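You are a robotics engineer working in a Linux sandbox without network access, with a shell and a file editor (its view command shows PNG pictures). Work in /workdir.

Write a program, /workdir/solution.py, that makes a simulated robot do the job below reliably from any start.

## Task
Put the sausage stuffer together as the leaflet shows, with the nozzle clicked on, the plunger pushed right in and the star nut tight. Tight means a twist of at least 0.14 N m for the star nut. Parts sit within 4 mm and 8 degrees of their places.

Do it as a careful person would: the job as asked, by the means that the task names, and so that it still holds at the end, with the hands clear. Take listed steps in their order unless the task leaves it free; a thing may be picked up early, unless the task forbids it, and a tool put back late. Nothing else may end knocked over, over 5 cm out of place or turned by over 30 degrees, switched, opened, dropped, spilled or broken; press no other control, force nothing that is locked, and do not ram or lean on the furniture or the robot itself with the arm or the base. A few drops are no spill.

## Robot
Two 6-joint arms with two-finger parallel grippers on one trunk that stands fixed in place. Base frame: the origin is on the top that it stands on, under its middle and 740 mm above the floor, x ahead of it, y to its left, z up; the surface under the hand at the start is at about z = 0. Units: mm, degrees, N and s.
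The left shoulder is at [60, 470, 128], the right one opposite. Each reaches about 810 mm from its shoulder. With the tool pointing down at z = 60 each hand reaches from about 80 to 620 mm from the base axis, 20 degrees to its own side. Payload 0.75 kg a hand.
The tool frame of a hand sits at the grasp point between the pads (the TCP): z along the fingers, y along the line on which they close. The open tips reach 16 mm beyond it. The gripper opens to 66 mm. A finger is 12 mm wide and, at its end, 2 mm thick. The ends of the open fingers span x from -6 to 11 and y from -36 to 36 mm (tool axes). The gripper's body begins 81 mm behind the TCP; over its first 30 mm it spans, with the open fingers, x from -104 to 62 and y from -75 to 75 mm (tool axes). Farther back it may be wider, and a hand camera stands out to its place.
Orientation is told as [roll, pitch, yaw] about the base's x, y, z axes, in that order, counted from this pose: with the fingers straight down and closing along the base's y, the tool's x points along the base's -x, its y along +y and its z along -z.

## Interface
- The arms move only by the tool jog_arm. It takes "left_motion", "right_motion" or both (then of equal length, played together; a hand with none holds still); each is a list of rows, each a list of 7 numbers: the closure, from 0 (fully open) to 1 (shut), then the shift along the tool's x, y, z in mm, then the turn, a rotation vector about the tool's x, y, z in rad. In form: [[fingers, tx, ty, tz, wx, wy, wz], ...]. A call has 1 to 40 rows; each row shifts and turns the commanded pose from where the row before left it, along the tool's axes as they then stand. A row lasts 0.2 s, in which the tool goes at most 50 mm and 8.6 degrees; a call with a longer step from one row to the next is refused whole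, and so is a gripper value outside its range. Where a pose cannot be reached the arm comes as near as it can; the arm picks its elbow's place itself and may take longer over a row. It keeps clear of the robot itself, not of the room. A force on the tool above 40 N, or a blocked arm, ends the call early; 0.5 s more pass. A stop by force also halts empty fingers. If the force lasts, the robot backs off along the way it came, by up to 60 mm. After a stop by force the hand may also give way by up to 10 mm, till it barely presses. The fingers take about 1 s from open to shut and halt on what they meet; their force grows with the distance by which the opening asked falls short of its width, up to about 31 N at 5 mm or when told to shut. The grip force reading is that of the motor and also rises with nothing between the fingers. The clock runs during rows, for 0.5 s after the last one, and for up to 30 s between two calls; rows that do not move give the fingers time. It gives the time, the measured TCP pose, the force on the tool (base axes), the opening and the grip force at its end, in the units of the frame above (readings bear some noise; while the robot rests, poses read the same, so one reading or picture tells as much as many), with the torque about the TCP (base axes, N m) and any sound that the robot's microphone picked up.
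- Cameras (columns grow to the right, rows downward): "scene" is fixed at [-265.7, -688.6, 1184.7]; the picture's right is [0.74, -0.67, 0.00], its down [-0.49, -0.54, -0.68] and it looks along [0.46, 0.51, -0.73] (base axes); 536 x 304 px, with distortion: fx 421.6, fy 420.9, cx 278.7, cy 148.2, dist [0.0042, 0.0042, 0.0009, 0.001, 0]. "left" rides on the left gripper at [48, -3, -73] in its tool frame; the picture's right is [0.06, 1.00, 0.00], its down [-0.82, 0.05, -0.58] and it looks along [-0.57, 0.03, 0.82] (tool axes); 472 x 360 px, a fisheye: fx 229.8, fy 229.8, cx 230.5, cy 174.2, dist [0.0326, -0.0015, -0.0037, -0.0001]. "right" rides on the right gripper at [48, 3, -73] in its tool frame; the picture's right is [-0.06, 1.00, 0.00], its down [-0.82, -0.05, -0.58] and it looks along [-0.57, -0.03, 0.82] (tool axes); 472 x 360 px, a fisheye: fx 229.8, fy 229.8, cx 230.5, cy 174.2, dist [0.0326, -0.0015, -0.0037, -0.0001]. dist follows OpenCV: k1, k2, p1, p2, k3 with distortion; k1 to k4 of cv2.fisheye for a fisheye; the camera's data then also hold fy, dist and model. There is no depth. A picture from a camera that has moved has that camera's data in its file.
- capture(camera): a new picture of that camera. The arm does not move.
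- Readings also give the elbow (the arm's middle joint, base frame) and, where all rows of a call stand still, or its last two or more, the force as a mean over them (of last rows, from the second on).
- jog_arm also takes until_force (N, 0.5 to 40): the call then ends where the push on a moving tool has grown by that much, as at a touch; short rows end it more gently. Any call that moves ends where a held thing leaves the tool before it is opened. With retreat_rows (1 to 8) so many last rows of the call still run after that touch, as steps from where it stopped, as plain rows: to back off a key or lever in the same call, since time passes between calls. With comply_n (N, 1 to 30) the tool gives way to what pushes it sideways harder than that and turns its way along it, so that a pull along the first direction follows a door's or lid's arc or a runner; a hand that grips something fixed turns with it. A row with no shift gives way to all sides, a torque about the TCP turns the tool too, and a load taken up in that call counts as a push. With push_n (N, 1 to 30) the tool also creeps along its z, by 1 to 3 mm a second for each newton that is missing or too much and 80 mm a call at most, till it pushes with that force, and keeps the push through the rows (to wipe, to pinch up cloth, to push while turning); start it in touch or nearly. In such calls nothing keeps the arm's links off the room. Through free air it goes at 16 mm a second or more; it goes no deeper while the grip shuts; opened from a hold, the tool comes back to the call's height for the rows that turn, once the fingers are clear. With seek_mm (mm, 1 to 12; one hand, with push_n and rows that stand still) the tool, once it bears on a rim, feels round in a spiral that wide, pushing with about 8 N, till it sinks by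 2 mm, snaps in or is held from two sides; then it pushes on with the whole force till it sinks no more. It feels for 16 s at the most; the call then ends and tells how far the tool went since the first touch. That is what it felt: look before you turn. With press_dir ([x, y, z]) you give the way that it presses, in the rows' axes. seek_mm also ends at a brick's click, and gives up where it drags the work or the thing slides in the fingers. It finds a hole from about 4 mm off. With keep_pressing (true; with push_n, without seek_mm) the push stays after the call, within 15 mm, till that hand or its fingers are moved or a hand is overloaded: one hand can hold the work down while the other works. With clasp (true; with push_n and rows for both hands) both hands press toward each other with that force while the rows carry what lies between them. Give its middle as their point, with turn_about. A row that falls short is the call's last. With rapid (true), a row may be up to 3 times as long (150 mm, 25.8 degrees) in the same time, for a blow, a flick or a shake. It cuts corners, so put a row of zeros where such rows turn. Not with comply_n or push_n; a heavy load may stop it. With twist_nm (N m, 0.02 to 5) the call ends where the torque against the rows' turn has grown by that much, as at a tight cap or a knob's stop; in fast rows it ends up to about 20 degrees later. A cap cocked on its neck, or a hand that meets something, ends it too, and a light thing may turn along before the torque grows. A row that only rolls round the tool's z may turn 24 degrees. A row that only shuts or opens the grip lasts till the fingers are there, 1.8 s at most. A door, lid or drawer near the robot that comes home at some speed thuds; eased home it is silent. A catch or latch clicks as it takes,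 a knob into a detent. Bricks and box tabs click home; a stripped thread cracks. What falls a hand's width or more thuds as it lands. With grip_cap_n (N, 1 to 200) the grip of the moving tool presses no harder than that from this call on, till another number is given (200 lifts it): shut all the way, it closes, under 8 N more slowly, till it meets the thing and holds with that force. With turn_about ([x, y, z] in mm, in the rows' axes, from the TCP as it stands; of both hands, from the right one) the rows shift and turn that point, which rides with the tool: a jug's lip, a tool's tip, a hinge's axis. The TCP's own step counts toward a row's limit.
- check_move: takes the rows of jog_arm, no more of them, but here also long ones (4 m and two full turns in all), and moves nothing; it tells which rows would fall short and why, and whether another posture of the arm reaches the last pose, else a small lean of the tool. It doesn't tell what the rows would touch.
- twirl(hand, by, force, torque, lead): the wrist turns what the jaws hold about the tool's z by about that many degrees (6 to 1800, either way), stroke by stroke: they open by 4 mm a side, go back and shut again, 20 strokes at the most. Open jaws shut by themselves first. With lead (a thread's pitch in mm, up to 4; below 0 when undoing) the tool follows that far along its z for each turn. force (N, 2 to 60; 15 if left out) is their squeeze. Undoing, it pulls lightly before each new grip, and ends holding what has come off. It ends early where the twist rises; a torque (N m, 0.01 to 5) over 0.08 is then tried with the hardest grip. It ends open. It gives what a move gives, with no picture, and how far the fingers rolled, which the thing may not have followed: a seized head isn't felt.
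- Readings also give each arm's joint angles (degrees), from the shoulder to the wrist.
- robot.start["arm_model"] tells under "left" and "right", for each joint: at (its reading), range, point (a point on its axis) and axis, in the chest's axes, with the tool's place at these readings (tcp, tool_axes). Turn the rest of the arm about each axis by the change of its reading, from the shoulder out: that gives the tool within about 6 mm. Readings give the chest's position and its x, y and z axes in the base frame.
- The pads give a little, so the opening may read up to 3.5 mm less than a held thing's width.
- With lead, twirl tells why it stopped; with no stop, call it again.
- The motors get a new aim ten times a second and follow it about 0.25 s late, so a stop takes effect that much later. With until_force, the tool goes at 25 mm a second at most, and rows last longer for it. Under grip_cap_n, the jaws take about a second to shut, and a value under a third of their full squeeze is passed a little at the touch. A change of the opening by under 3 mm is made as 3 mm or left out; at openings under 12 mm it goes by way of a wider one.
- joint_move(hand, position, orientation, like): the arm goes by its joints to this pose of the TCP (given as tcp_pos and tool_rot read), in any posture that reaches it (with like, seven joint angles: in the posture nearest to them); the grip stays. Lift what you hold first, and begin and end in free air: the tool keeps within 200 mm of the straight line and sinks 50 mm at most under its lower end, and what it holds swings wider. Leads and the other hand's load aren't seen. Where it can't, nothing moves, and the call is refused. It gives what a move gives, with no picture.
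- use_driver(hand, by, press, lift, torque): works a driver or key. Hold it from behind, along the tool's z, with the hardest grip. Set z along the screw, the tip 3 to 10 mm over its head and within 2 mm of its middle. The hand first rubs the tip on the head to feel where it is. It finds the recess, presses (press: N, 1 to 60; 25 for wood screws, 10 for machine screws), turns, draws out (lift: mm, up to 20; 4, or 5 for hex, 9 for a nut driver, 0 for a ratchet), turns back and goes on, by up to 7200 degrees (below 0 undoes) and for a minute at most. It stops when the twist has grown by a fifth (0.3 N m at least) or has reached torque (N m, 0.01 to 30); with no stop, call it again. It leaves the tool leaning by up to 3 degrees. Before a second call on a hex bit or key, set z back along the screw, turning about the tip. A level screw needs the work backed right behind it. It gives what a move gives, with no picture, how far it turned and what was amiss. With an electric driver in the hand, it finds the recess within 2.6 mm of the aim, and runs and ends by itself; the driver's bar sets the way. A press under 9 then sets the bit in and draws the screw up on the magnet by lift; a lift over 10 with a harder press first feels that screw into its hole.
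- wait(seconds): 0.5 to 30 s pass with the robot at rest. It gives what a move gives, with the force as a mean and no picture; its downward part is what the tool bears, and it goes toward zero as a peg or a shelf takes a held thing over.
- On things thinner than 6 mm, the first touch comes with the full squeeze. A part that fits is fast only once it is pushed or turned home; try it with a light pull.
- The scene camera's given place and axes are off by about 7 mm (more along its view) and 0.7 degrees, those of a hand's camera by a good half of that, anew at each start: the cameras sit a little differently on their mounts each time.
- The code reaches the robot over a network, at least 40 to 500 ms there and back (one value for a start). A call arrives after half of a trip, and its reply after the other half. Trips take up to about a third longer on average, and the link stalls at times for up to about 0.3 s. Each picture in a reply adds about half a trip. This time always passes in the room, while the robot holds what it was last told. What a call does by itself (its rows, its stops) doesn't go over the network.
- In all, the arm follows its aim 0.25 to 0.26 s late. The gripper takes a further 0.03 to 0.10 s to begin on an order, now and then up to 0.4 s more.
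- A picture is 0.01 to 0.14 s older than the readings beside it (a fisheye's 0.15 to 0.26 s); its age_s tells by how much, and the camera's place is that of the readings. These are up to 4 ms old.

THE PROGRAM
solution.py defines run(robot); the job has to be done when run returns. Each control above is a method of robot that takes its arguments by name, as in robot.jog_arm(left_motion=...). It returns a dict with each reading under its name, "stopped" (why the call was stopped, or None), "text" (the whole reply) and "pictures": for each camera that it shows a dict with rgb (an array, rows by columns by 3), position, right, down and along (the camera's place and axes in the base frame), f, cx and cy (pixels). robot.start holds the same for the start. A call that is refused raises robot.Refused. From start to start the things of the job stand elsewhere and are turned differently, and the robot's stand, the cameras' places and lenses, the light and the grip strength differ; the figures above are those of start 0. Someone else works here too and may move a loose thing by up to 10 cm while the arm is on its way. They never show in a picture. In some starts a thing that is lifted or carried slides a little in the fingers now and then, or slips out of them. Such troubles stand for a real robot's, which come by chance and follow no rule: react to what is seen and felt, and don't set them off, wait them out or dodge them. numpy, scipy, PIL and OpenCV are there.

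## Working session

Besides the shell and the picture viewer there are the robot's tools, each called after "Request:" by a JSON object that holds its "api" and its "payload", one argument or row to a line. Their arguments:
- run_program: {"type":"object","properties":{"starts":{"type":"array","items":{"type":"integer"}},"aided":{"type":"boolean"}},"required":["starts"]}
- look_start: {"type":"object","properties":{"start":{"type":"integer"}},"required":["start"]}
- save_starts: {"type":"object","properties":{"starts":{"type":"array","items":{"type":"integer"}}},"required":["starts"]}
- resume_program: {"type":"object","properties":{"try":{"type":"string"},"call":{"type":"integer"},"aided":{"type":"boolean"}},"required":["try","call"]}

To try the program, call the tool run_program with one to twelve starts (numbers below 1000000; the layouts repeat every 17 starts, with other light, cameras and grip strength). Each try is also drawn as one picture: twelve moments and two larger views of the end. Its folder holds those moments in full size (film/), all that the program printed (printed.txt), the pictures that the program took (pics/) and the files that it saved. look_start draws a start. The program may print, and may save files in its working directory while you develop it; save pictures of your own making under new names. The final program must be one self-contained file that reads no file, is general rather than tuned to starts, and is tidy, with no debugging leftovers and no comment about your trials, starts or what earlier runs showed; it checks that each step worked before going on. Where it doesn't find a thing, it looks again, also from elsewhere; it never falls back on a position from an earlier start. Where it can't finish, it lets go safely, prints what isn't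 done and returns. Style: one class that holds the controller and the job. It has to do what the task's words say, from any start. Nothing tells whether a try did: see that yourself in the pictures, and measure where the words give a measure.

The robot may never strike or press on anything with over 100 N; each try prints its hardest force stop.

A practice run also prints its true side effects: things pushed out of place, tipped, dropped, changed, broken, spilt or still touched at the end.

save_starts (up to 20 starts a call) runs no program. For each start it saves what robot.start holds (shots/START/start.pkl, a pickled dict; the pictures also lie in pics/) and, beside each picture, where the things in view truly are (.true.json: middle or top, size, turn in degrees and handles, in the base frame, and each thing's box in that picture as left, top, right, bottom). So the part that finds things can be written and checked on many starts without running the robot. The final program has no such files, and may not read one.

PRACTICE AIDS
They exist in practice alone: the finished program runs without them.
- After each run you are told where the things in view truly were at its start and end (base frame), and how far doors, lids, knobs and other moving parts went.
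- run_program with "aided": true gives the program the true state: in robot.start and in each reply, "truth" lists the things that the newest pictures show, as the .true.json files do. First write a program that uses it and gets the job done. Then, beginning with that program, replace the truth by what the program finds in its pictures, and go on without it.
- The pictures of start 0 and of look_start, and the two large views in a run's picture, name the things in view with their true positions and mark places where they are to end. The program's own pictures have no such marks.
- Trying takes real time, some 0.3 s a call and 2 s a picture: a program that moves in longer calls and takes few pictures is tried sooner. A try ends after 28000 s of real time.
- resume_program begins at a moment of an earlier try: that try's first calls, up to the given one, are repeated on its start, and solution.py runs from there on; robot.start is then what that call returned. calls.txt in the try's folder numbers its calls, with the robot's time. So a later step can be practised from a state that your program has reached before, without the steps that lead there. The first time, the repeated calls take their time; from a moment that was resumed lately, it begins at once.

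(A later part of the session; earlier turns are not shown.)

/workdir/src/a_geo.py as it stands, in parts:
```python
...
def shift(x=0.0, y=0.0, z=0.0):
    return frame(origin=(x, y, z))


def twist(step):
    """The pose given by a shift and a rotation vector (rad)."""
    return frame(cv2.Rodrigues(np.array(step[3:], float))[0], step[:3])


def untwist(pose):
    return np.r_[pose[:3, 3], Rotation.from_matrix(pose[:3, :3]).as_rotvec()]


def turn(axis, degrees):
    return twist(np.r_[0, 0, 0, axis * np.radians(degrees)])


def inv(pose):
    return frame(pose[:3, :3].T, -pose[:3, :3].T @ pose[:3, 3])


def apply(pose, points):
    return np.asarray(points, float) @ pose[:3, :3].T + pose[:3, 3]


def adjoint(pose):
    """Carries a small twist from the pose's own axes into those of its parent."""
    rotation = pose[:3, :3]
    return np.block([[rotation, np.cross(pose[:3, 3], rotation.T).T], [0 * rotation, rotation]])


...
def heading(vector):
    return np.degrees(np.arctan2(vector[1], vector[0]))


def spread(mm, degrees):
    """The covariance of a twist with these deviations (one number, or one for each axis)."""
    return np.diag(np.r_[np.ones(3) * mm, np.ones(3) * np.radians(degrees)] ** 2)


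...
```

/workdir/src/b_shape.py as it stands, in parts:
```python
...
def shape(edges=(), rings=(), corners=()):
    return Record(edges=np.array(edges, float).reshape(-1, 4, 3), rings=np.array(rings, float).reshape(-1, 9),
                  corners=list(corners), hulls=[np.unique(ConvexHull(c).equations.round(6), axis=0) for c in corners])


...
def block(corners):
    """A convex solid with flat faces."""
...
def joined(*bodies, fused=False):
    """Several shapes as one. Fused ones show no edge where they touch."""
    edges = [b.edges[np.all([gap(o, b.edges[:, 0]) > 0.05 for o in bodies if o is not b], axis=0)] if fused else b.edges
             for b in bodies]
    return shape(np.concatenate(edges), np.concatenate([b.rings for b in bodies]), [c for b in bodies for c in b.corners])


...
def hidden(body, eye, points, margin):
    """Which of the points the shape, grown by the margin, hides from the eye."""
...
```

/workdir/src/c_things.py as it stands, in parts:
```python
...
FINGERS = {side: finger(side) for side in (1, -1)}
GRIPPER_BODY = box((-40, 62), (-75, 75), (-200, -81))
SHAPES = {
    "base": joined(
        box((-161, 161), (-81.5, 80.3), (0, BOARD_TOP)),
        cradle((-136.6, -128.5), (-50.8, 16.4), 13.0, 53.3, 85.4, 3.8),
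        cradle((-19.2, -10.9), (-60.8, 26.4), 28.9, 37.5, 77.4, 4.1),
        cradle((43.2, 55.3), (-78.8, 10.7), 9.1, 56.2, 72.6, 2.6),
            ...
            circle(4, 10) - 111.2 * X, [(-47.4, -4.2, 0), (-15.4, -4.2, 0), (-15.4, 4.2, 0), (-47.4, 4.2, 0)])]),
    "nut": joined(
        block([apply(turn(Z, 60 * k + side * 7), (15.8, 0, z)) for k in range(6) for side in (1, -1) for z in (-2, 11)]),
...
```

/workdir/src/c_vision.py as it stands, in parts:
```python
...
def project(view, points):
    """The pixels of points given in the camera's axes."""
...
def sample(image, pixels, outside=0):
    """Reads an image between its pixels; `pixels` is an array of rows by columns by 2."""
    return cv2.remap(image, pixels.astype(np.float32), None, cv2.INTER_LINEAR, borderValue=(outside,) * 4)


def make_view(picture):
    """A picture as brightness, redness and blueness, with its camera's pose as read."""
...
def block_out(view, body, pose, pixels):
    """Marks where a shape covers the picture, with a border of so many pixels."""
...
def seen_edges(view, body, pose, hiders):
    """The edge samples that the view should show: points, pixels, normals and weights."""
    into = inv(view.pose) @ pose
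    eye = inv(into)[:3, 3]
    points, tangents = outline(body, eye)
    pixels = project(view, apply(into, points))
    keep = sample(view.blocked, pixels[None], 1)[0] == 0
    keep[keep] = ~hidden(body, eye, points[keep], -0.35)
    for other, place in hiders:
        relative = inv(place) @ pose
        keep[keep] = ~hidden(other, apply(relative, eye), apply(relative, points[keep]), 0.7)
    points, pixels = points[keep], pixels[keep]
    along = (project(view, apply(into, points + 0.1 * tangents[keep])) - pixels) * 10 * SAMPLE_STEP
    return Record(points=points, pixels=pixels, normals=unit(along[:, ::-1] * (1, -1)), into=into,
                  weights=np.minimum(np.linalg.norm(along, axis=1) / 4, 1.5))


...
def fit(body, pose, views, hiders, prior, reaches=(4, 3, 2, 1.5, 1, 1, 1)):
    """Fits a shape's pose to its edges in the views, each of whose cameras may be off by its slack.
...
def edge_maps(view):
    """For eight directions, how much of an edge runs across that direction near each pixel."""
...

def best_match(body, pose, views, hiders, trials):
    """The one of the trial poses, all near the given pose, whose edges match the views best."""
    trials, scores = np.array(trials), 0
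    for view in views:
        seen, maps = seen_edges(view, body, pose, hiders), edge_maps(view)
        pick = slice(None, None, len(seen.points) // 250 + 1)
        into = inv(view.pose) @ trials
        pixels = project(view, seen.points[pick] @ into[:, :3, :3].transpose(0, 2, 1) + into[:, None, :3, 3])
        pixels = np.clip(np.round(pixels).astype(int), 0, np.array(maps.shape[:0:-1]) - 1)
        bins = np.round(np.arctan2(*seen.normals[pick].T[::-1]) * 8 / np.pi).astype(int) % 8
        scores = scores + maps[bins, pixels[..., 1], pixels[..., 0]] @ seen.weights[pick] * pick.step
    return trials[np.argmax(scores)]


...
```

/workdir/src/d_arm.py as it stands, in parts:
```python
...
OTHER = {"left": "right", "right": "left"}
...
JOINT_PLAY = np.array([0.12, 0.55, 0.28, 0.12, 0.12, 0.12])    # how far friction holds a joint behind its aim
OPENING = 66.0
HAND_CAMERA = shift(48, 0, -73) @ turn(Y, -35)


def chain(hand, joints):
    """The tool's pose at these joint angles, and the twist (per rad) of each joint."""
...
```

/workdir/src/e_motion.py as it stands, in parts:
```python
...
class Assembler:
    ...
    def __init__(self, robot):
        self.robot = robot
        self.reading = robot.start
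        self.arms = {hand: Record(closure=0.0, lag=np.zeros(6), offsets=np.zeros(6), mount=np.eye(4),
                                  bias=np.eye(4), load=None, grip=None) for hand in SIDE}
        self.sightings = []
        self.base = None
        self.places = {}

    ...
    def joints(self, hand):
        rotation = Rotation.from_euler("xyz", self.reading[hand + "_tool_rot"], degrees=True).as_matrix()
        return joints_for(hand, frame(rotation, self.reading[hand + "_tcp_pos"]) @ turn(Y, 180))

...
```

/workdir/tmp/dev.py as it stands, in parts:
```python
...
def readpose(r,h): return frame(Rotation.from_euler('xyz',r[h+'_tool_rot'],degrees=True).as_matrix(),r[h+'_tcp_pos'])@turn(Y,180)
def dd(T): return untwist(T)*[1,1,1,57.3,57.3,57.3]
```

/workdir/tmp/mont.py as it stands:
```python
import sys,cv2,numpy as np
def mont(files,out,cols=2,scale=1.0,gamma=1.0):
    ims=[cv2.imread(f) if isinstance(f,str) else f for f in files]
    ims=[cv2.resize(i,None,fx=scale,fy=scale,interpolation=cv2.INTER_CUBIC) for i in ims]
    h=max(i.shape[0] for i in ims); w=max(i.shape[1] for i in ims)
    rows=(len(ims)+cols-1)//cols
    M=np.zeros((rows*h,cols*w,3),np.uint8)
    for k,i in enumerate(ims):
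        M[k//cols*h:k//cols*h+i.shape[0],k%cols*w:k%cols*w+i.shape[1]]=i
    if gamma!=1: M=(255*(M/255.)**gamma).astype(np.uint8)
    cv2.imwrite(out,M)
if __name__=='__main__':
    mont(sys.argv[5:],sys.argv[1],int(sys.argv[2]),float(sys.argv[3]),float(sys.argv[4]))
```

View /workdir/tmp/a.png

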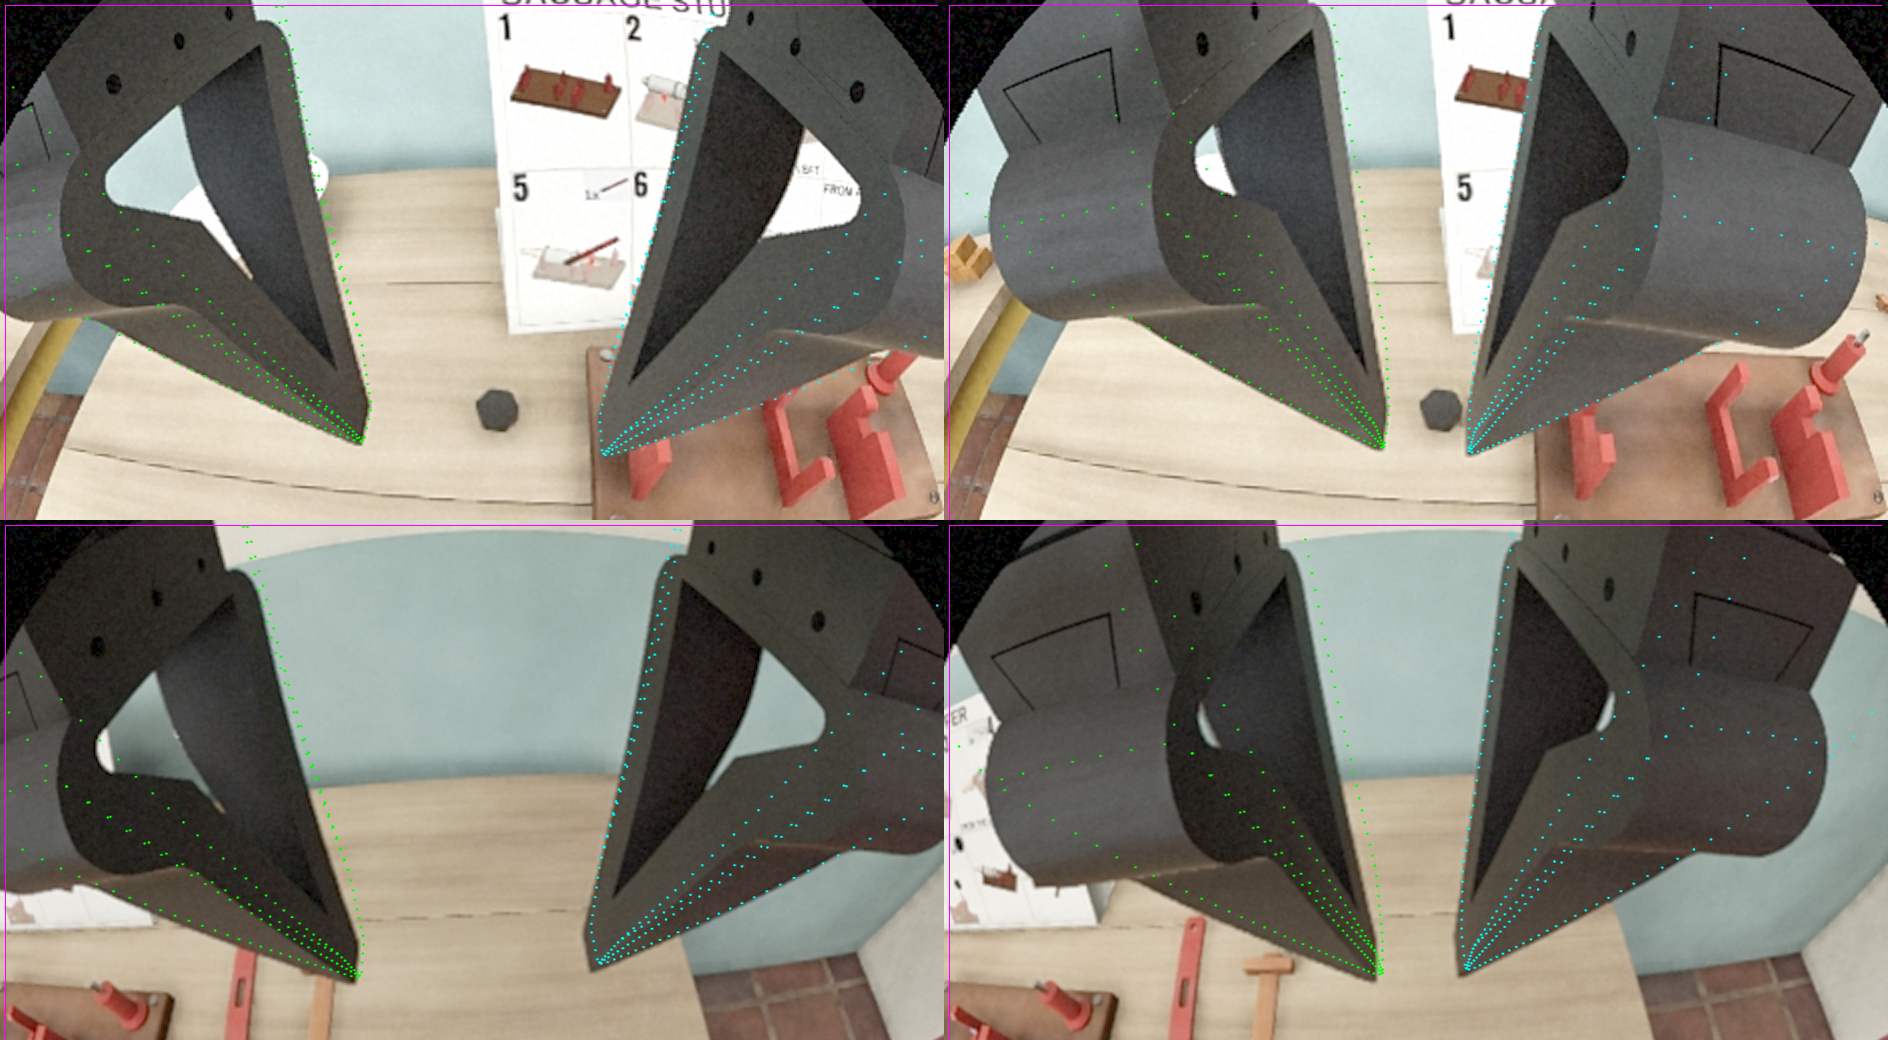

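```bash
cd /workdir; python3 - <<'E'
exec(open('/workdir/tmp/dev.py').read())
import json
# colour features inside the truth boxes of the start pictures, relative to the picture's table colour
ims=[]
for n in range(17):
    s=pickle.load(open(f'shots/{n}/start.pkl','rb'))
    for h in('left','right'):
        v=make_view(s['pictures'][h]); c=v.colour
        ref=np.median(c[10:130,60:400].reshape(-1,3),axis=0); d=c-ref
        if h=='left' or n%3==0: print(n,h,ref,end=' ')
        f=glob.glob(f'shots/{n}/pics/*{h}.true.json')[0]; T=json.load(open(f)); T=T if isinstance(T,list) else T['things']
        out=''
        for t in T:
            x0,y0,x1,y1=np.clip(t['box'],0,471); q=d[y0:y1,x0:x1].reshape(-1,3)
            if len(q)<50: continue
            key={'sausage nozzle':q[:,0]+q[:,2],'star nut':-q[:,0],'stuffer lever':q[:,1]+q[:,2],'plunger':q[:,0]-q[:,2]*2-q[:,1],'stuffer barrel':q[:,2]-q[:,1]+.2*q[:,0],'leaflet':q[:,0]}.get(t['name'])
            if key is None: continue
            out+=t['name'][-4:]+str(np.median(q[key>np.percentile(key,88)],axis=0))+' '
        if h=='left' or n%3==0: print(out)
        if n in(0,3,7,9,12,15):
            ims.append(np.clip(np.dstack([.5+d[...,2]*2,.5+d[...,0]*.7,.5+d[...,1]*1.2])*255,0,255).astype(np.uint8)[::-1,::-1].copy())
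mont(ims,'tmp/a.png',4)
E
```

```text
0 left [ 4.93  0.12 -0.18] Traceback (most recent call last):
  File "<stdin>", line 14, in <module>
KeyError: 'box'
```

View /workdir/tmp/a.png

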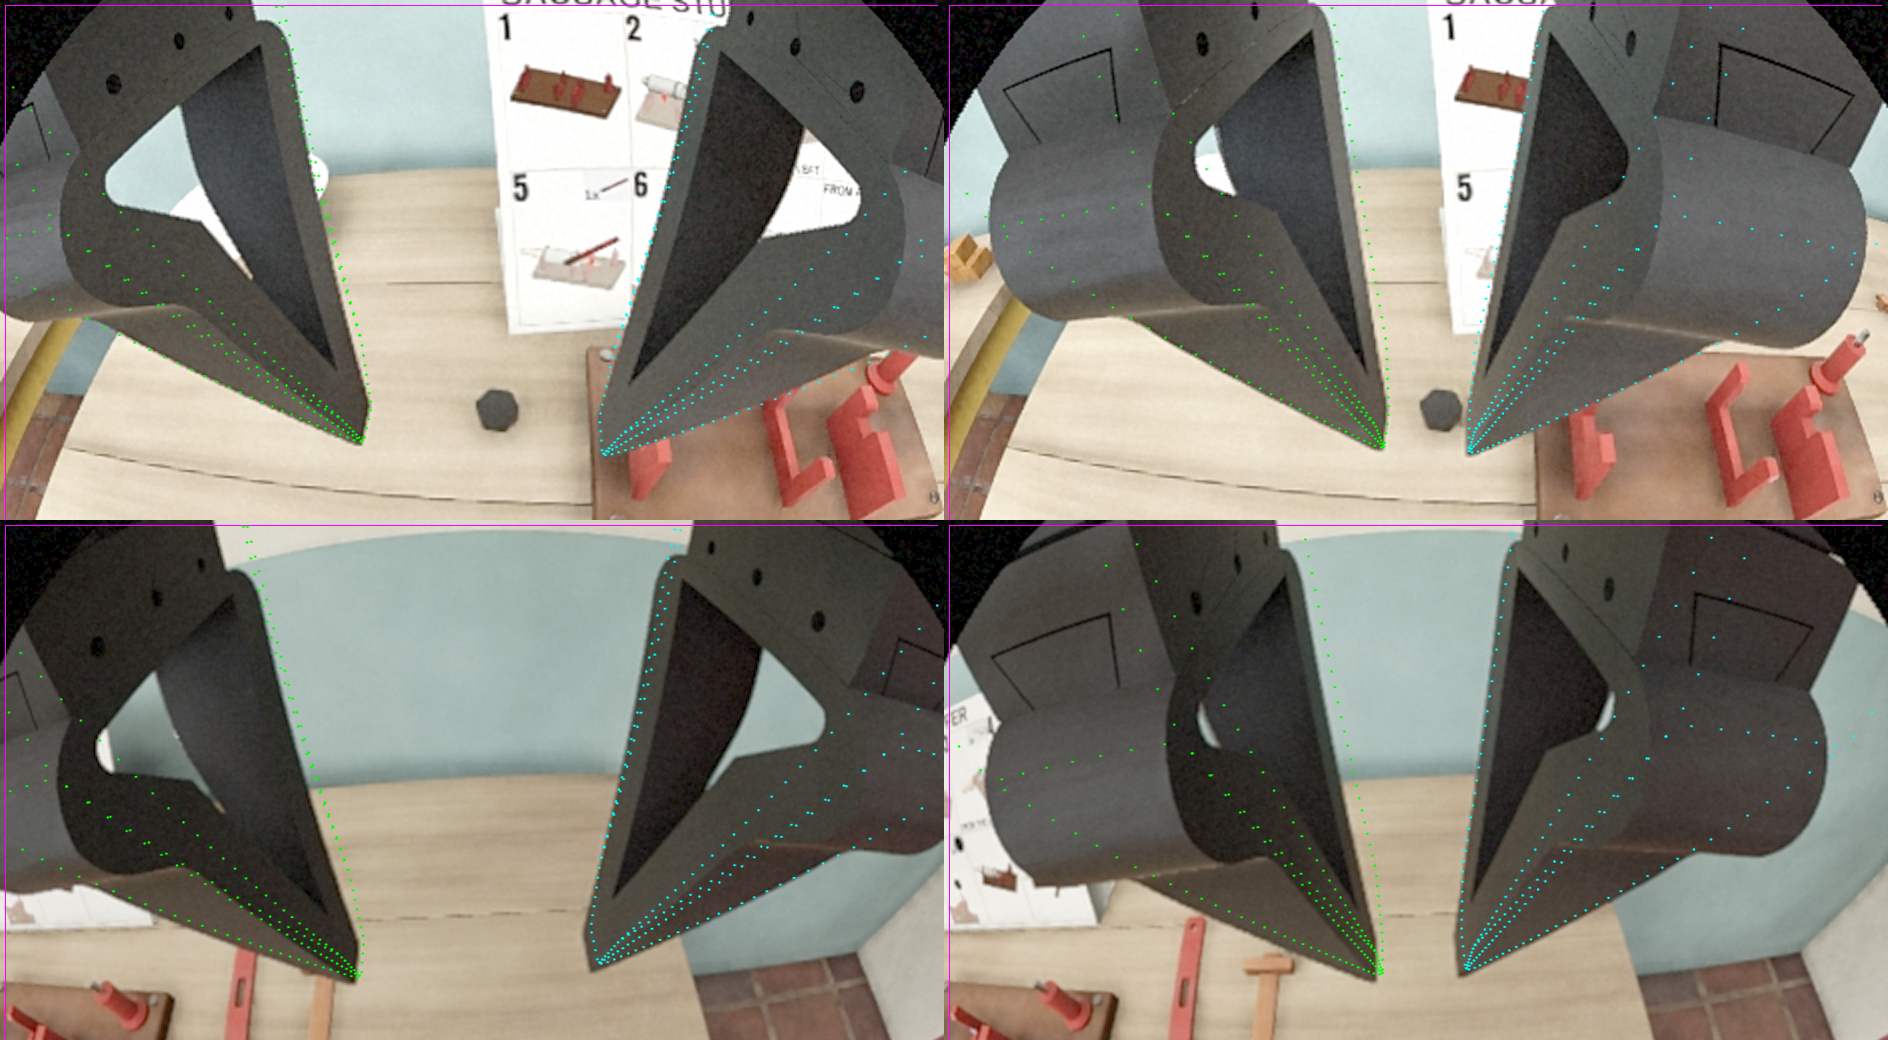

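```bash
cd /workdir; cat > tmp/y1.py <<'E'
exec(open('/workdir/tmp/dev.py').read())
import json
ims=[]; S={}
for n in range(17):
    s=pickle.load(open(f'shots/{n}/start.pkl','rb'))
    for h in('left','right'):
        v=make_view(s['pictures'][h]); c=v.colour
        ref=np.median(c[10:130,60:400].reshape(-1,3),axis=0); d=c-ref; S.setdefault('ref',[]).append(ref)
        f=glob.glob(f'shots/{n}/pics/*{h}.true.json')[0]; T=json.load(open(f)); T=T if isinstance(T,list) else T['things']
        for t in T:
            if 'box' not in t: continue
            x0,y0,x1,y1=np.clip(t['box'],0,471); q=d[y0:y1,x0:x1].reshape(-1,3)
            if len(q)<50: continue
            key={'sausage nozzle':q[:,0]+q[:,2],'star nut':-q[:,0],'stuffer lever':q[:,1]+q[:,2],'plunger':q[:,0]-q[:,2]*2-q[:,1],'stuffer barrel':q[:,2]-q[:,1]+.2*q[:,0],'leaflet':q[:,0],'plunger rest':q[:,1]}.get(t['name'])
            if key is None: continue
            S.setdefault(t['name'],[]).append(np.median(q[key>np.percentile(key,88)],axis=0))
        if n in(0,3,7,9,12,15):
            ims.append(np.clip(np.dstack([.5+d[...,2]*2,.5+d[...,0]*.7,.5+d[...,1]*1.2])*255,0,255).astype(np.uint8)[::-1,::-1].copy())
for k,a in S.items(): print(k,len(a),*np.percentile(a,[10,50,90],axis=0))
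mont(ims,'tmp/b.png',4,.8)
E
python3 tmp/y1.py
```

```text
ref 34 [ 4.85  0.1  -0.26] [ 4.96  0.14 -0.22] [ 5.16  0.19 -0.18]
stuffer barrel 26 [-0.2  -0.15  0.06] [ 0.   -0.11  0.15] [ 0.18 -0.06  0.25]
plunger 32 [ 0.14 -0.05 -0.1 ] [ 0.28 -0.04 -0.05] [ 0.39 -0.01  0.02]
sausage nozzle 26 [ 0.37 -0.15  0.15] [ 0.51 -0.12  0.19] [ 0.6  -0.1   0.22]
star nut 23 [-1.87 -0.04 -0.03] [-1.57  0.    0.05] [-1.39  0.09  0.1 ]
plunger rest 23 [-1.09  0.19 -0.28] [-0.83  0.35 -0.24] [-0.39  0.4  -0.2 ]
leaflet 28 [ 0.21 -0.15  0.16] [ 0.41 -0.13  0.19] [ 0.53 -0.11  0.21]
stuffer lever 29 [-1.09  0.32 -0.04] [-0.58  0.71  0.06] [-0.31  0.94  0.1 ]
```

View /workdir/tmp/b.png

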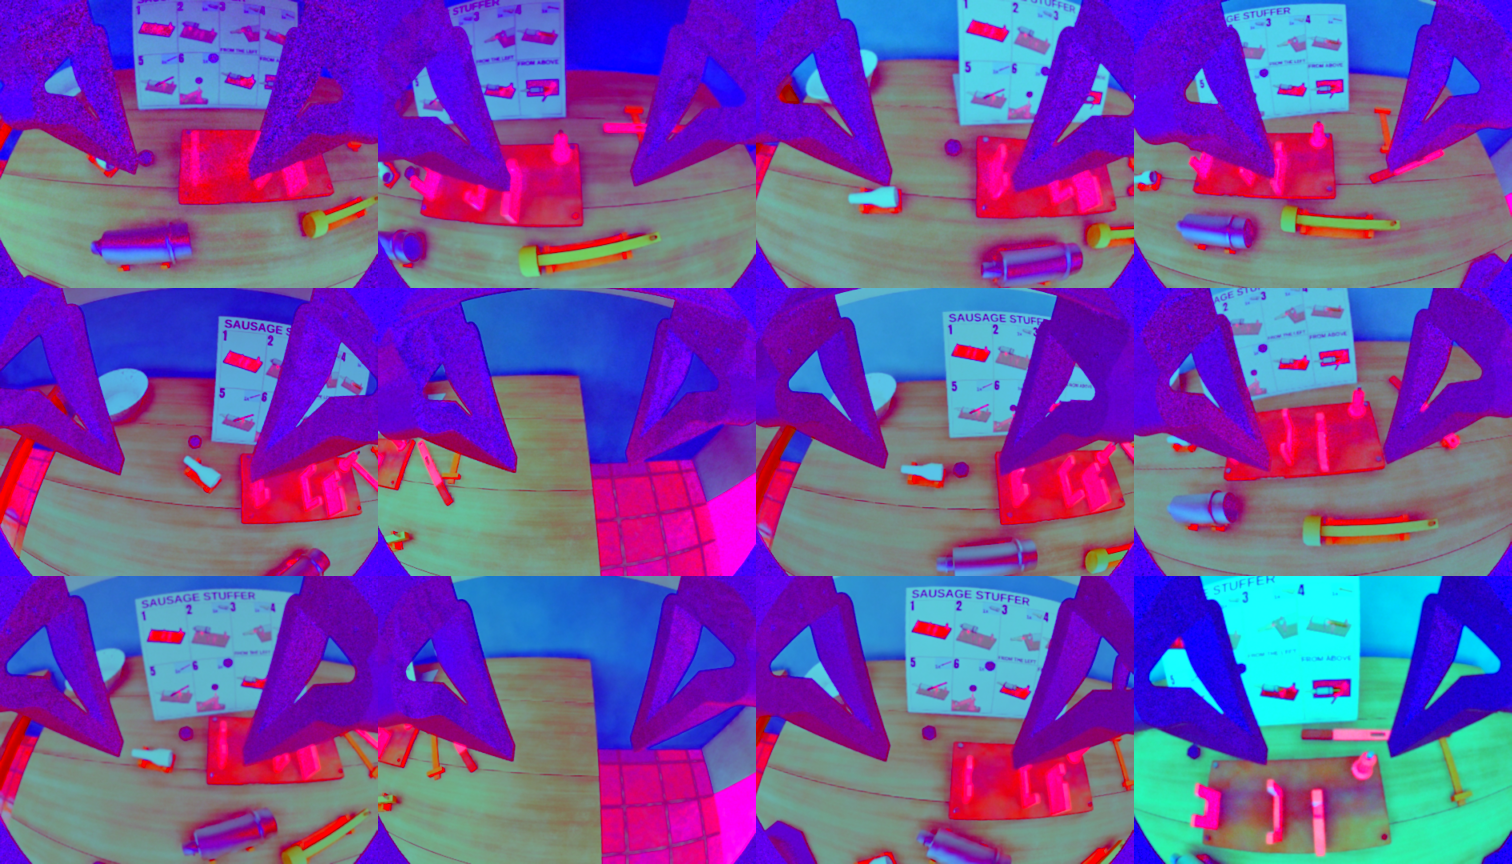

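```bash
cd /workdir/src; python3 - <<'E'
s=open('c_vision.py').read()
s=s[:s.index('def best_match')]
s+='''def best_match(body, pose, views, hiders, doubt):
    """Of many poses scattered about the given one, with the covariance `doubt`, the one that matches best."""
    chance = np.random.default_rng(0)
    for scale in (1.2, 0.4):
        steps = np.r_[np.zeros((1, 6)), chance.multivariate_normal(np.zeros(6), doubt * scale ** 2, 1500, check_valid="ignore")]
        trials = np.tile(np.eye(4), (len(steps), 1, 1))
        trials[:, :3, :3], trials[:, :3, 3] = Rotation.from_rotvec(steps[:, 3:]).as_matrix(), steps[:, :3]
        trials, scores = pose @ trials, np.zeros(len(steps))
        for view in views:
            seen, maps = seen_edges(view, body, pose, hiders), edge_maps(view)
            pick = slice(None, None, len(seen.points) // 250 + 1)
            into = inv(view.pose) @ trials
            pixels = project(view, seen.points[pick] @ into[:, :3, :3].transpose(0, 2, 1) + into[:, None, :3, 3])
            pixels = np.clip(np.round(pixels).astype(int), 0, np.array(maps.shape[:0:-1]) - 1)
            bins = np.round(np.arctan2(*seen.normals[pick].T[::-1]) * 8 / np.pi).astype(int) % 8
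            scores += maps[bins, pixels[..., 1], pixels[..., 0]] @ seen.weights[pick] * pick.step
        pose = trials[np.argmax(scores)]
    return pose


def match(body, pose, views, hiders, doubt):
    """Finds a shape near a pose that is known only roughly."""
    fits = [fit(body, best_match(body, pose, views, hiders, doubt), views, hiders, doubt),
            fit(body, pose, views, hiders, doubt, (9, 7, 5, 4, 3, 2, 1.5, 1, 1, 1))]
    return max(fits, key=lambda result: result.weight * result.support)
'''
s=s.replace('''    keep = sample(view.blocked, pixels[None], 1)[0] == 0
''','''    keep = sample(view.blocked, pixels[None], 1)[0] == 0
''')
open('c_vision.py','w').write(s)
s=open('c_things.py').read()
s=s.replace('''    "nut": joined(''','''    "leaflet": block([(x, y, z) for x in (-215, 215) for y, z in ((0, 0), (193, 0), (165, 268))]),
    "nut": joined(''')
open('c_things.py','w').write(s)
E
cat > c_find.py <<'E'


# ---------------------------------------------------------------- searching the table

CELL = 3.0
TABLE = np.stack(np.meshgrid(np.arange(30, 841, CELL), np.arange(-600, 661, CELL)), axis=-1)

# For each thing, slices of its shape: the tone, the slice's height in the shape, and how much the
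# same tone just outside the slice speaks against it.
LOOKS = {
    "base": (("board", 15, 1.0), ("red", 45, 0.0)),
    "leaflet": (("white", 3, 1.0),),
    "barrel": (("steel", 0, 1.0),),
    "nozzle": (("white", 0, 1.0),),
    "plunger": (("cream", 0, 1.0),),
    "lever": (("red", 0, 1.0), ("board", 5, 0.5)),
    "nut": (("black", 4, 1.5),),
}


def ramp(values, low, high):
    return np.clip((values - low) / (high - low), 0, 1)


def tones(view):
    """How well each pixel suits each material, judged against the bare table around it."""
    if view.tones is None:
        colour = view.colour
        bare = (abs(colour[..., 1:] - (0.14, -0.22)) < 0.11).all(2) & (view.blocked == 0) & (colour[..., 0] > 4.2)
        usual = np.median(colour[bare], axis=0) if bare.sum() > 500 else np.float32([4.95, 0.14, -0.22])
        bare = (bare & (abs(colour - usual) < (0.4, 0.07, 0.07)).all(2)).astype(np.float32)[..., None]
        sums = cv2.GaussianBlur(np.dstack([bare * (colour - usual), bare]), (0, 0), 22)
        light, red, blue = (colour - usual - sums[..., :3] / (sums[..., 3:] + 0.03)).transpose(2, 0, 1)
        view.tones = {
            "red": ramp(red + blue, 0.35, 0.6),
            "board": ramp(red + 0.3 * blue, 0.08, 0.18) * ramp(-light, 0.1, 0.3),
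            "white": ramp(light, 0.05, 0.25) * ramp(blue - red, 0.1, 0.22),
            "steel": ramp(blue - red, 0.03, 0.15) * ramp(light, -1.3, -0.9) * ramp(-light, -0.45, -0.25),
            "cream": ramp(light - 1.5 * blue - red, 0.08, 0.25) * ramp(-red, -0.09, -0.04) * ramp(-blue, -0.12, -0.06),
            "black": ramp(-light, 0.7, 1.1) * ramp(-red, -0.3, -0.15),
            "table": ramp(-abs(red), -0.14, -0.08) * ramp(-abs(blue), -0.14, -0.08) * ramp(light, -0.7, -0.45),
        }
    return view.tones


def top_view(view, tone, height, hiders):
    """A tone as it lies in a level plane over the table; zero where the view doesn't show it."""
    points = np.dstack([TABLE, np.full(TABLE.shape[:2], height)])
    image = (tones(view)[tone] * (view.blocked == 0)).astype(np.float32)
    plan = sample(image, project(view, apply(inv(view.pose), points)))
    for body, pose in hiders:
        lit = plan > 0.05
        plan[lit] *= ~hidden(body, apply(inv(pose), view.pose[:3, 3]), apply(inv(pose), points[lit]), 4.0)
    return plan


def candidates(view, name, height, hiders, count=2):
    """The likeliest level poses of a thing at this height, by its tones: (score, pose) pairs."""
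    body, layers = SHAPES[name], []
    size = int(np.linalg.norm(np.concatenate(body.corners)[:, :2], axis=1).max() / CELL) + 6
    grid = np.stack(np.meshgrid(*[np.arange(-size, size + 1) * CELL] * 2), axis=-1).reshape(-1, 2)
    for tone, level, against in LOOKS[name]:
        distance = gap(body, np.c_[grid, np.full(len(grid), level)]).reshape(2 * size + 1, -1)
        inside, halo = distance < -1, (distance > 5) & (distance < 14) & (cv2.dilate(np.uint8(distance < 0), np.ones((11, 11))) > 0)
        layers.append((top_view(view, tone, height + level, hiders), np.float32(inside / inside.sum() - against * halo / halo.sum())))
    yaws = {"nut": (0, 30), "leaflet": range(-115, -64, 5)}.get(name, range(0, 360, 6))
    scores = np.array([sum(cv2.filter2D(plan, -1, cv2.warpAffine(kernel, cv2.getRotationMatrix2D((size, size), -yaw, 1), kernel.shape),
                                        borderType=cv2.BORDER_CONSTANT) for plan, kernel in layers) for yaw in yaws]) / len(layers)
    found = []
    for _ in range(count):
        k, row, column = np.unravel_index(scores.argmax(), scores.shape)
        found.append((scores[k, row, column], shift(*TABLE[row, column], height) @ turn(Z, yaws[k])))
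        alike = abs((np.array(yaws) - yaws[k] + 180) % 360 - 180) < 60
        scores[alike, max(row - 12, 0):row + 13, max(column - 12, 0):column + 13] = -1
    return found
E
cat > f_look.py <<'E'

    # ------------------------------------------------------------ looking

    def hiders(self, but=None):
        """The things that stand in known places, as (shape, pose) pairs."""
        return [(SHAPES[name], pose) for name, pose in self.places.items() if name != but]

    def hand_shapes(self, hand):
        tool, half = self.tool(hand), self.reading[hand + "_grip_width"] / 2
        return [(FINGERS[side], tool @ shift(y=side * half)) for side in (1, -1)]

    def camera_model(self, view):
        """The camera's pose by the calibration, and how the calibration's numbers move it."""
        arm = self.arms[view.hand]
        tool, twists = chain(view.hand, view.joints + arm.offsets)
        pose = tool @ inv(chain(view.hand, view.joints)[0]) @ view.read @ arm.mount
        effect = np.zeros((6, 30))
        first = 0 if view.hand == "left" else 12
        effect[:, first:first + 12] = np.c_[adjoint(inv(pose)) @ twists, np.eye(6)]
        effect[:, 24:] = -adjoint(inv(pose) @ self.places.get("base", np.eye(4)))
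        return pose, effect

    def calibrate(self):
        """Fits the joints' offsets, the cameras' mounts and the base's pose to all sightings of the base."""
        prior = np.diag(np.r_[np.tile(np.r_[np.radians([1.5, 0.7, 0.8, 2.5, 2, 2]) ** 2, np.diag(spread(4, 0.35))], 2),
                              np.diag(spread((300, 300, 0.5), (0.1, 0.1, 30)))] ** -1)
        for round_ in range(4):
            base = self.places["base"]
            level = shift(*base[:2, 3]) @ turn(Z, heading(base[:, 0]))
            state = np.r_[np.concatenate([np.r_[np.radians(arm.offsets), untwist(arm.mount)] for arm in self.arms.values()]),
                          untwist(inv(level) @ base)]
            information, pull = prior.copy(), -prior @ state
            for view in self.sightings:
                pose, effect = self.camera_model(view)
                miss = untwist(inv(pose) @ base @ view.from_base)
                weight = view.certainty / (1 + (round_ > 0) * miss @ view.certainty @ miss / 20)
                information, pull = information + effect.T @ weight @ effect, pull + effect.T @ weight @ miss
            step = np.linalg.solve(information, pull)
            for arm, part in zip(self.arms.values(), step[:24].reshape(2, 12)):
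                arm.offsets, arm.mount = arm.offsets + np.degrees(part[:6]), arm.mount @ twist(part[6:])
            self.places["base"] = base @ twist(step[24:])
        self.doubt = np.linalg.inv(information)

    def snap(self, hand):
        """A picture from a hand at rest, with its camera's pose by the calibration."""
        self.reading = self.robot.wait(seconds=0.5)
        view = make_view(self.robot.capture(camera=hand)["pictures"][hand])
        view.hand, view.joints = hand, self.joints(hand)
        view.pose, effect = self.camera_model(view)
        view.slack = effect @ self.doubt @ effect.T + WOBBLE
        mount = inv(self.tool(hand)) @ self.arms[hand].bias @ view.pose
        for body, pose in self.hand_shapes(hand):
            block_out(view, body, view.pose @ inv(mount) @ inv(self.tool(hand)) @ pose, 4)
        for body, pose in self.hand_shapes(OTHER[hand]) + [(GRIPPER_BODY, self.tool(OTHER[hand]))]:
            block_out(view, body, pose, 3)
        return view

    def sight_base(self, view, learn=True):
        """Corrects a view's pose by the base's edges in it, and tells whether they were found."""
        base, slack = self.places["base"], view.slack
        carry = adjoint(inv(base) @ view.pose)
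        view.slack = np.zeros((6, 6))
        found = match(SHAPES["base"], base, [view], self.hiders("base"), carry @ slack @ carry.T * 2)
        view.slack = slack
        self.note('base', view, found)
        if found.support < 0.5 or found.weight < 40:
            return False
        information = carry.T @ found.information @ carry
        view.from_base = inv(found.pose) @ view.pose
        view.certainty = np.linalg.inv(np.eye(6) + information @ WOBBLE) @ information
        view.slack = np.linalg.inv(information + np.linalg.inv(slack)) + spread(0.2, 0.05)
        if learn:
            self.sightings.append(view)
            self.calibrate()
        view.pose = self.places["base"] @ view.from_base
        return True
E
cd /workdir; python3 - <<'E'
s=open('src/e_motion.py').read()
s=s.replace("        self.base = None\n","        self.doubt = np.zeros((30, 30))\n")
open('src/e_motion.py','w').write(s)
s=open('src/d_arm.py').read()
s=s.replace("OPENING = 66.0\n","OPENING = 66.0\nWOBBLE = spread(0.7, 0.2)    # what the calibration leaves unexplained in a camera's pose\n")
open('src/d_arm.py','w').write(s)
E
cat > tmp/y2.py <<'E'
exec(open('/workdir/tmp/dev.py').read())
ims=[]
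for n in range(17):
    s=pickle.load(open(f'shots/{n}/start.pkl','rb'))
    for h in('left','right'):
        t=time.time()
        v=make_view(s['pictures'][h]); v.pose=v.read; v.slack=np.zeros((6,6)); T=readpose(s,h)
        for sd in(1,-1): block_out(v,FINGERS[sd],T@shift(y=sd*33),6)
        (sc,P),(sc2,P2)=candidates(v,'base',0,[]); t1=time.time()
        r=match(SHAPES['base'],P,[v],[],spread((6,6,12),(3,3,2)))
        (ls,LP),=candidates(v,'leaflet',0,[],1)
        print(n,h,'%.2f %.2f'%(sc,sc2),P[:2,3],round(heading(P[:,0])),'sup %.2f w %d'%(r.support,r.weight),dd(inv(P)@r.pose),'leaf %.2f'%ls,apply(LP,(0,96,0))[:2],round(heading(LP[:,0])),'%.1f %.1f'%(t1-t,time.time()-t1))
E
python3 tmp/y2.py
```

```text
0 left 0.44 0.39 [441.  48.] -90 sup 0.81 w 186 [-0.88  7.62 -2.34  0.11  0.19  2.72] leaf 0.46 [704.63 173.37] -85 1.0 0.3
0 right 0.71 0.43 [432.  39.] -90 sup 0.72 w 264 [-2.54  2.6   2.2  -0.12  0.01 -1.42] leaf 0.24 [705.01  25.43] -115 0.9 0.4
1 left 0.65 0.52 [438.  51.] -90 sup 0.74 w 244 [ 7.13  6.02 -0.86  0.07  0.72  2.11] leaf 0.26 [756.01  46.57] -65 1.0 0.4
1 right 0.71 0.42 [444.  15.] -90 sup 0.83 w 301 [  2.1    5.8  -10.31   0.08  -4.22  -1.51] leaf 0.48 [705.01 -61.57] -115 0.8 0.3
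2 left 0.56 0.46 [447. 162.] -90 sup 0.85 w 221 [-0.66  5.37 -4.11  1.4   2.99  1.22] leaf 0.51 [744. 276.] -90 0.8 0.5
2 right 0.46 0.46 [390. 114.] -84 sup 0.73 w 74 [-21.53  -2.84  11.36   0.7   -0.24  -1.08] leaf 0.00 [ 720.01 -640.57] -115 1.0 0.3
3 left 0.63 0.47 [435.  39.] -96 sup 0.73 w 236 [-1.83  8.44  5.67  3.23  1.61  5.14] leaf 0.39 [755.63 102.63] -95 0.9 0.4
3 right 0.58 0.44 [438.  54.] -90 sup 0.79 w 191 [-0.9   3.75  2.1   0.07  2.02 -1.27] leaf 0.40 [747. -30.] -90 0.9 0.4
4 left 0.95 0.54 [342.  33.] -90 sup 0.85 w 355 [-6.24 -1.41  9.05  0.1  -0.    0.22] leaf 0.58 [741. 231.] -90 0.9 0.4
4 right 0.74 0.61 [327.  15.] -90 sup 0.77 w 139 [-24.31   3.93  -3.66  -1.32  -0.03  -0.7 ] leaf 0.12 [ 815.73 -405.85] -105 0.9 0.3
5 left 0.54 0.51 [384. 138.] -84 sup 0.30 w 79 [ 17.16 -10.09  19.97  -4.05  10.8   -2.06] leaf 0.50 [705. 444.] -90 0.9 0.4
5 right 0.59 0.45 [336.  72.] -90 sup 0.78 w 101 [-19.1   -3.93  -2.23  -0.91  -0.21   3.83] leaf 0.21 [ 815.73 -405.85] -105 0.9 0.4
6 left 0.53 0.49 [429.  24.] -90 sup 0.84 w 232 [ 1.84  3.22 20.42  0.67 -2.85 -0.65] leaf 0.43 [747.  57.] -90 0.9 0.4
6 right 0.66 0.47 [423.  42.] -90 sup 0.77 w 268 [-6.85  5.11 -3.01 -4.09  2.44 -1.34] leaf 0.52 [747. -42.] -90 0.9 0.4
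7 left 0.82 0.62 [411. 132.] -90 sup 0.84 w 292 [ 1.75  0.4  13.55 -1.31 -1.71 -2.4 ] leaf 0.33 [756.01 241.57] -65 0.9 0.4
7 right 0.33 0.28 [456. 165.] -102 sup 0.82 w 38 [-5.66  4.93 31.82  3.43  6.21  4.  ] leaf 0.00 [ 195.01 -166.57] -115 0.8 0.2
8 left 0.56 0.46 [420. 156.] -96 sup 0.84 w 230 [ 0.45 11.35 -9.45 -0.19  2.7   4.5 ] leaf 0.44 [747. 216.] -90 0.8 0.4
8 right 0.60 0.45 [417. 102.] -96 sup 0.69 w 75 [-23.32  -1.17   6.07   1.18  -0.7    2.8 ] leaf 0.01 [ 831.01 -574.57] -115 0.8 0.3
9 left 0.79 0.60 [417.  36.] -90 sup 0.80 w 270 [-1.4  -0.32  3.29 -4.17 -2.04  0.57] leaf 0.46 [747. 255.] -90 0.8 0.4
9 right 0.67 0.52 [456.  27.] -90 sup 0.79 w 245 [ 2.02  1.96  0.78  2.8  -3.94  0.93] leaf 0.49 [726.21  78.17] -110 0.8 0.3
10 left 0.43 0.39 [447.  33.] -90 sup 0.78 w 175 [-2.22  0.43  7.99  1.97 -0.27  1.17] leaf 0.54 [747. 147.] -90 0.9 0.3
10 right 0.67 0.44 [423.  45.] -90 sup 0.70 w 238 [ 1.67  4.24 -1.05 -1.5  -0.09 -0.53] leaf 0.45 [774.  36.] -90 0.9 0.4
11 left 0.60 0.42 [432.  48.] -96 sup 0.82 w 227 [2.51 5.97 2.13 1.36 2.36 3.66] leaf 0.22 [711.01 124.57] -65 0.9 0.3
11 right 0.66 0.50 [441.  45.] -90 sup 0.71 w 241 [-1.35  0.77  4.29  1.41 -0.26  2.07] leaf 0.37 [684.21  48.17] -110 0.8 0.4
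12 left 0.51 0.41 [417. 123.] -96 sup 0.78 w 186 [-0.53  7.43 14.72 -0.06 -3.42  5.29] leaf 0.55 [747. 300.] -90 0.9 0.3
12 right 0.43 0.39 [489. 156.] -96 sup 0.88 w 39 [-11.89   1.17  24.67   0.26   6.39   0.79] leaf 0.00 [ 117.01 -640.57] -115 0.9 0.2
13 left 0.69 0.51 [378. -24.] -90 sup 0.73 w 276 [-6.1  -0.28  8.71 -0.61 -1.63  0.47] leaf 0.56 [741. 111.] -90 0.8 0.4
13 right 0.85 0.49 [354. -12.] -90 sup 0.80 w 326 [ 1.36 -1.3   2.33 -4.97  0.47 -0.82] leaf 0.51 [711.21   6.17] -110 0.9 0.3
14 left 0.67 0.51 [426.  33.] -96 sup 0.80 w 300 [ 1.08  4.5  17.84  0.99 -0.96  4.77] leaf 0.52 [747. 144.] -90 0.8 0.3
14 right 0.73 0.42 [438.  36.] -90 sup 0.82 w 327 [-0.17  2.67 -4.21  1.08 -3.68  2.3 ] leaf 0.27 [807. -21.] -90 0.8 0.3
15 left 0.86 0.56 [333. -54.] -90 sup 0.76 w 279 [-1.23  2.87  1.78  0.83  1.5  -0.63] leaf 0.53 [741.  81.] -90 0.9 0.4
15 right 0.95 0.56 [342. -54.] -90 sup 0.75 w 302 [ 0.55  1.51  0.22  2.6  -0.61  0.69] leaf 0.68 [741. -42.] -90 0.8 0.4
16 left 0.67 0.54 [420. 147.] -96 sup 0.77 w 226 [ 7.18  6.62 -1.42  0.35  1.16  3.4 ] leaf 0.30 [756.01 193.57] -65 0.8 0.3
16 right 0.34 0.34 [423. 150.] -90 sup 0.79 w 178 [-4.31  7.99 -0.73 -0.59  1.62  0.71] leaf 0.35 [747.  60.] -90 0.8 0.3
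```

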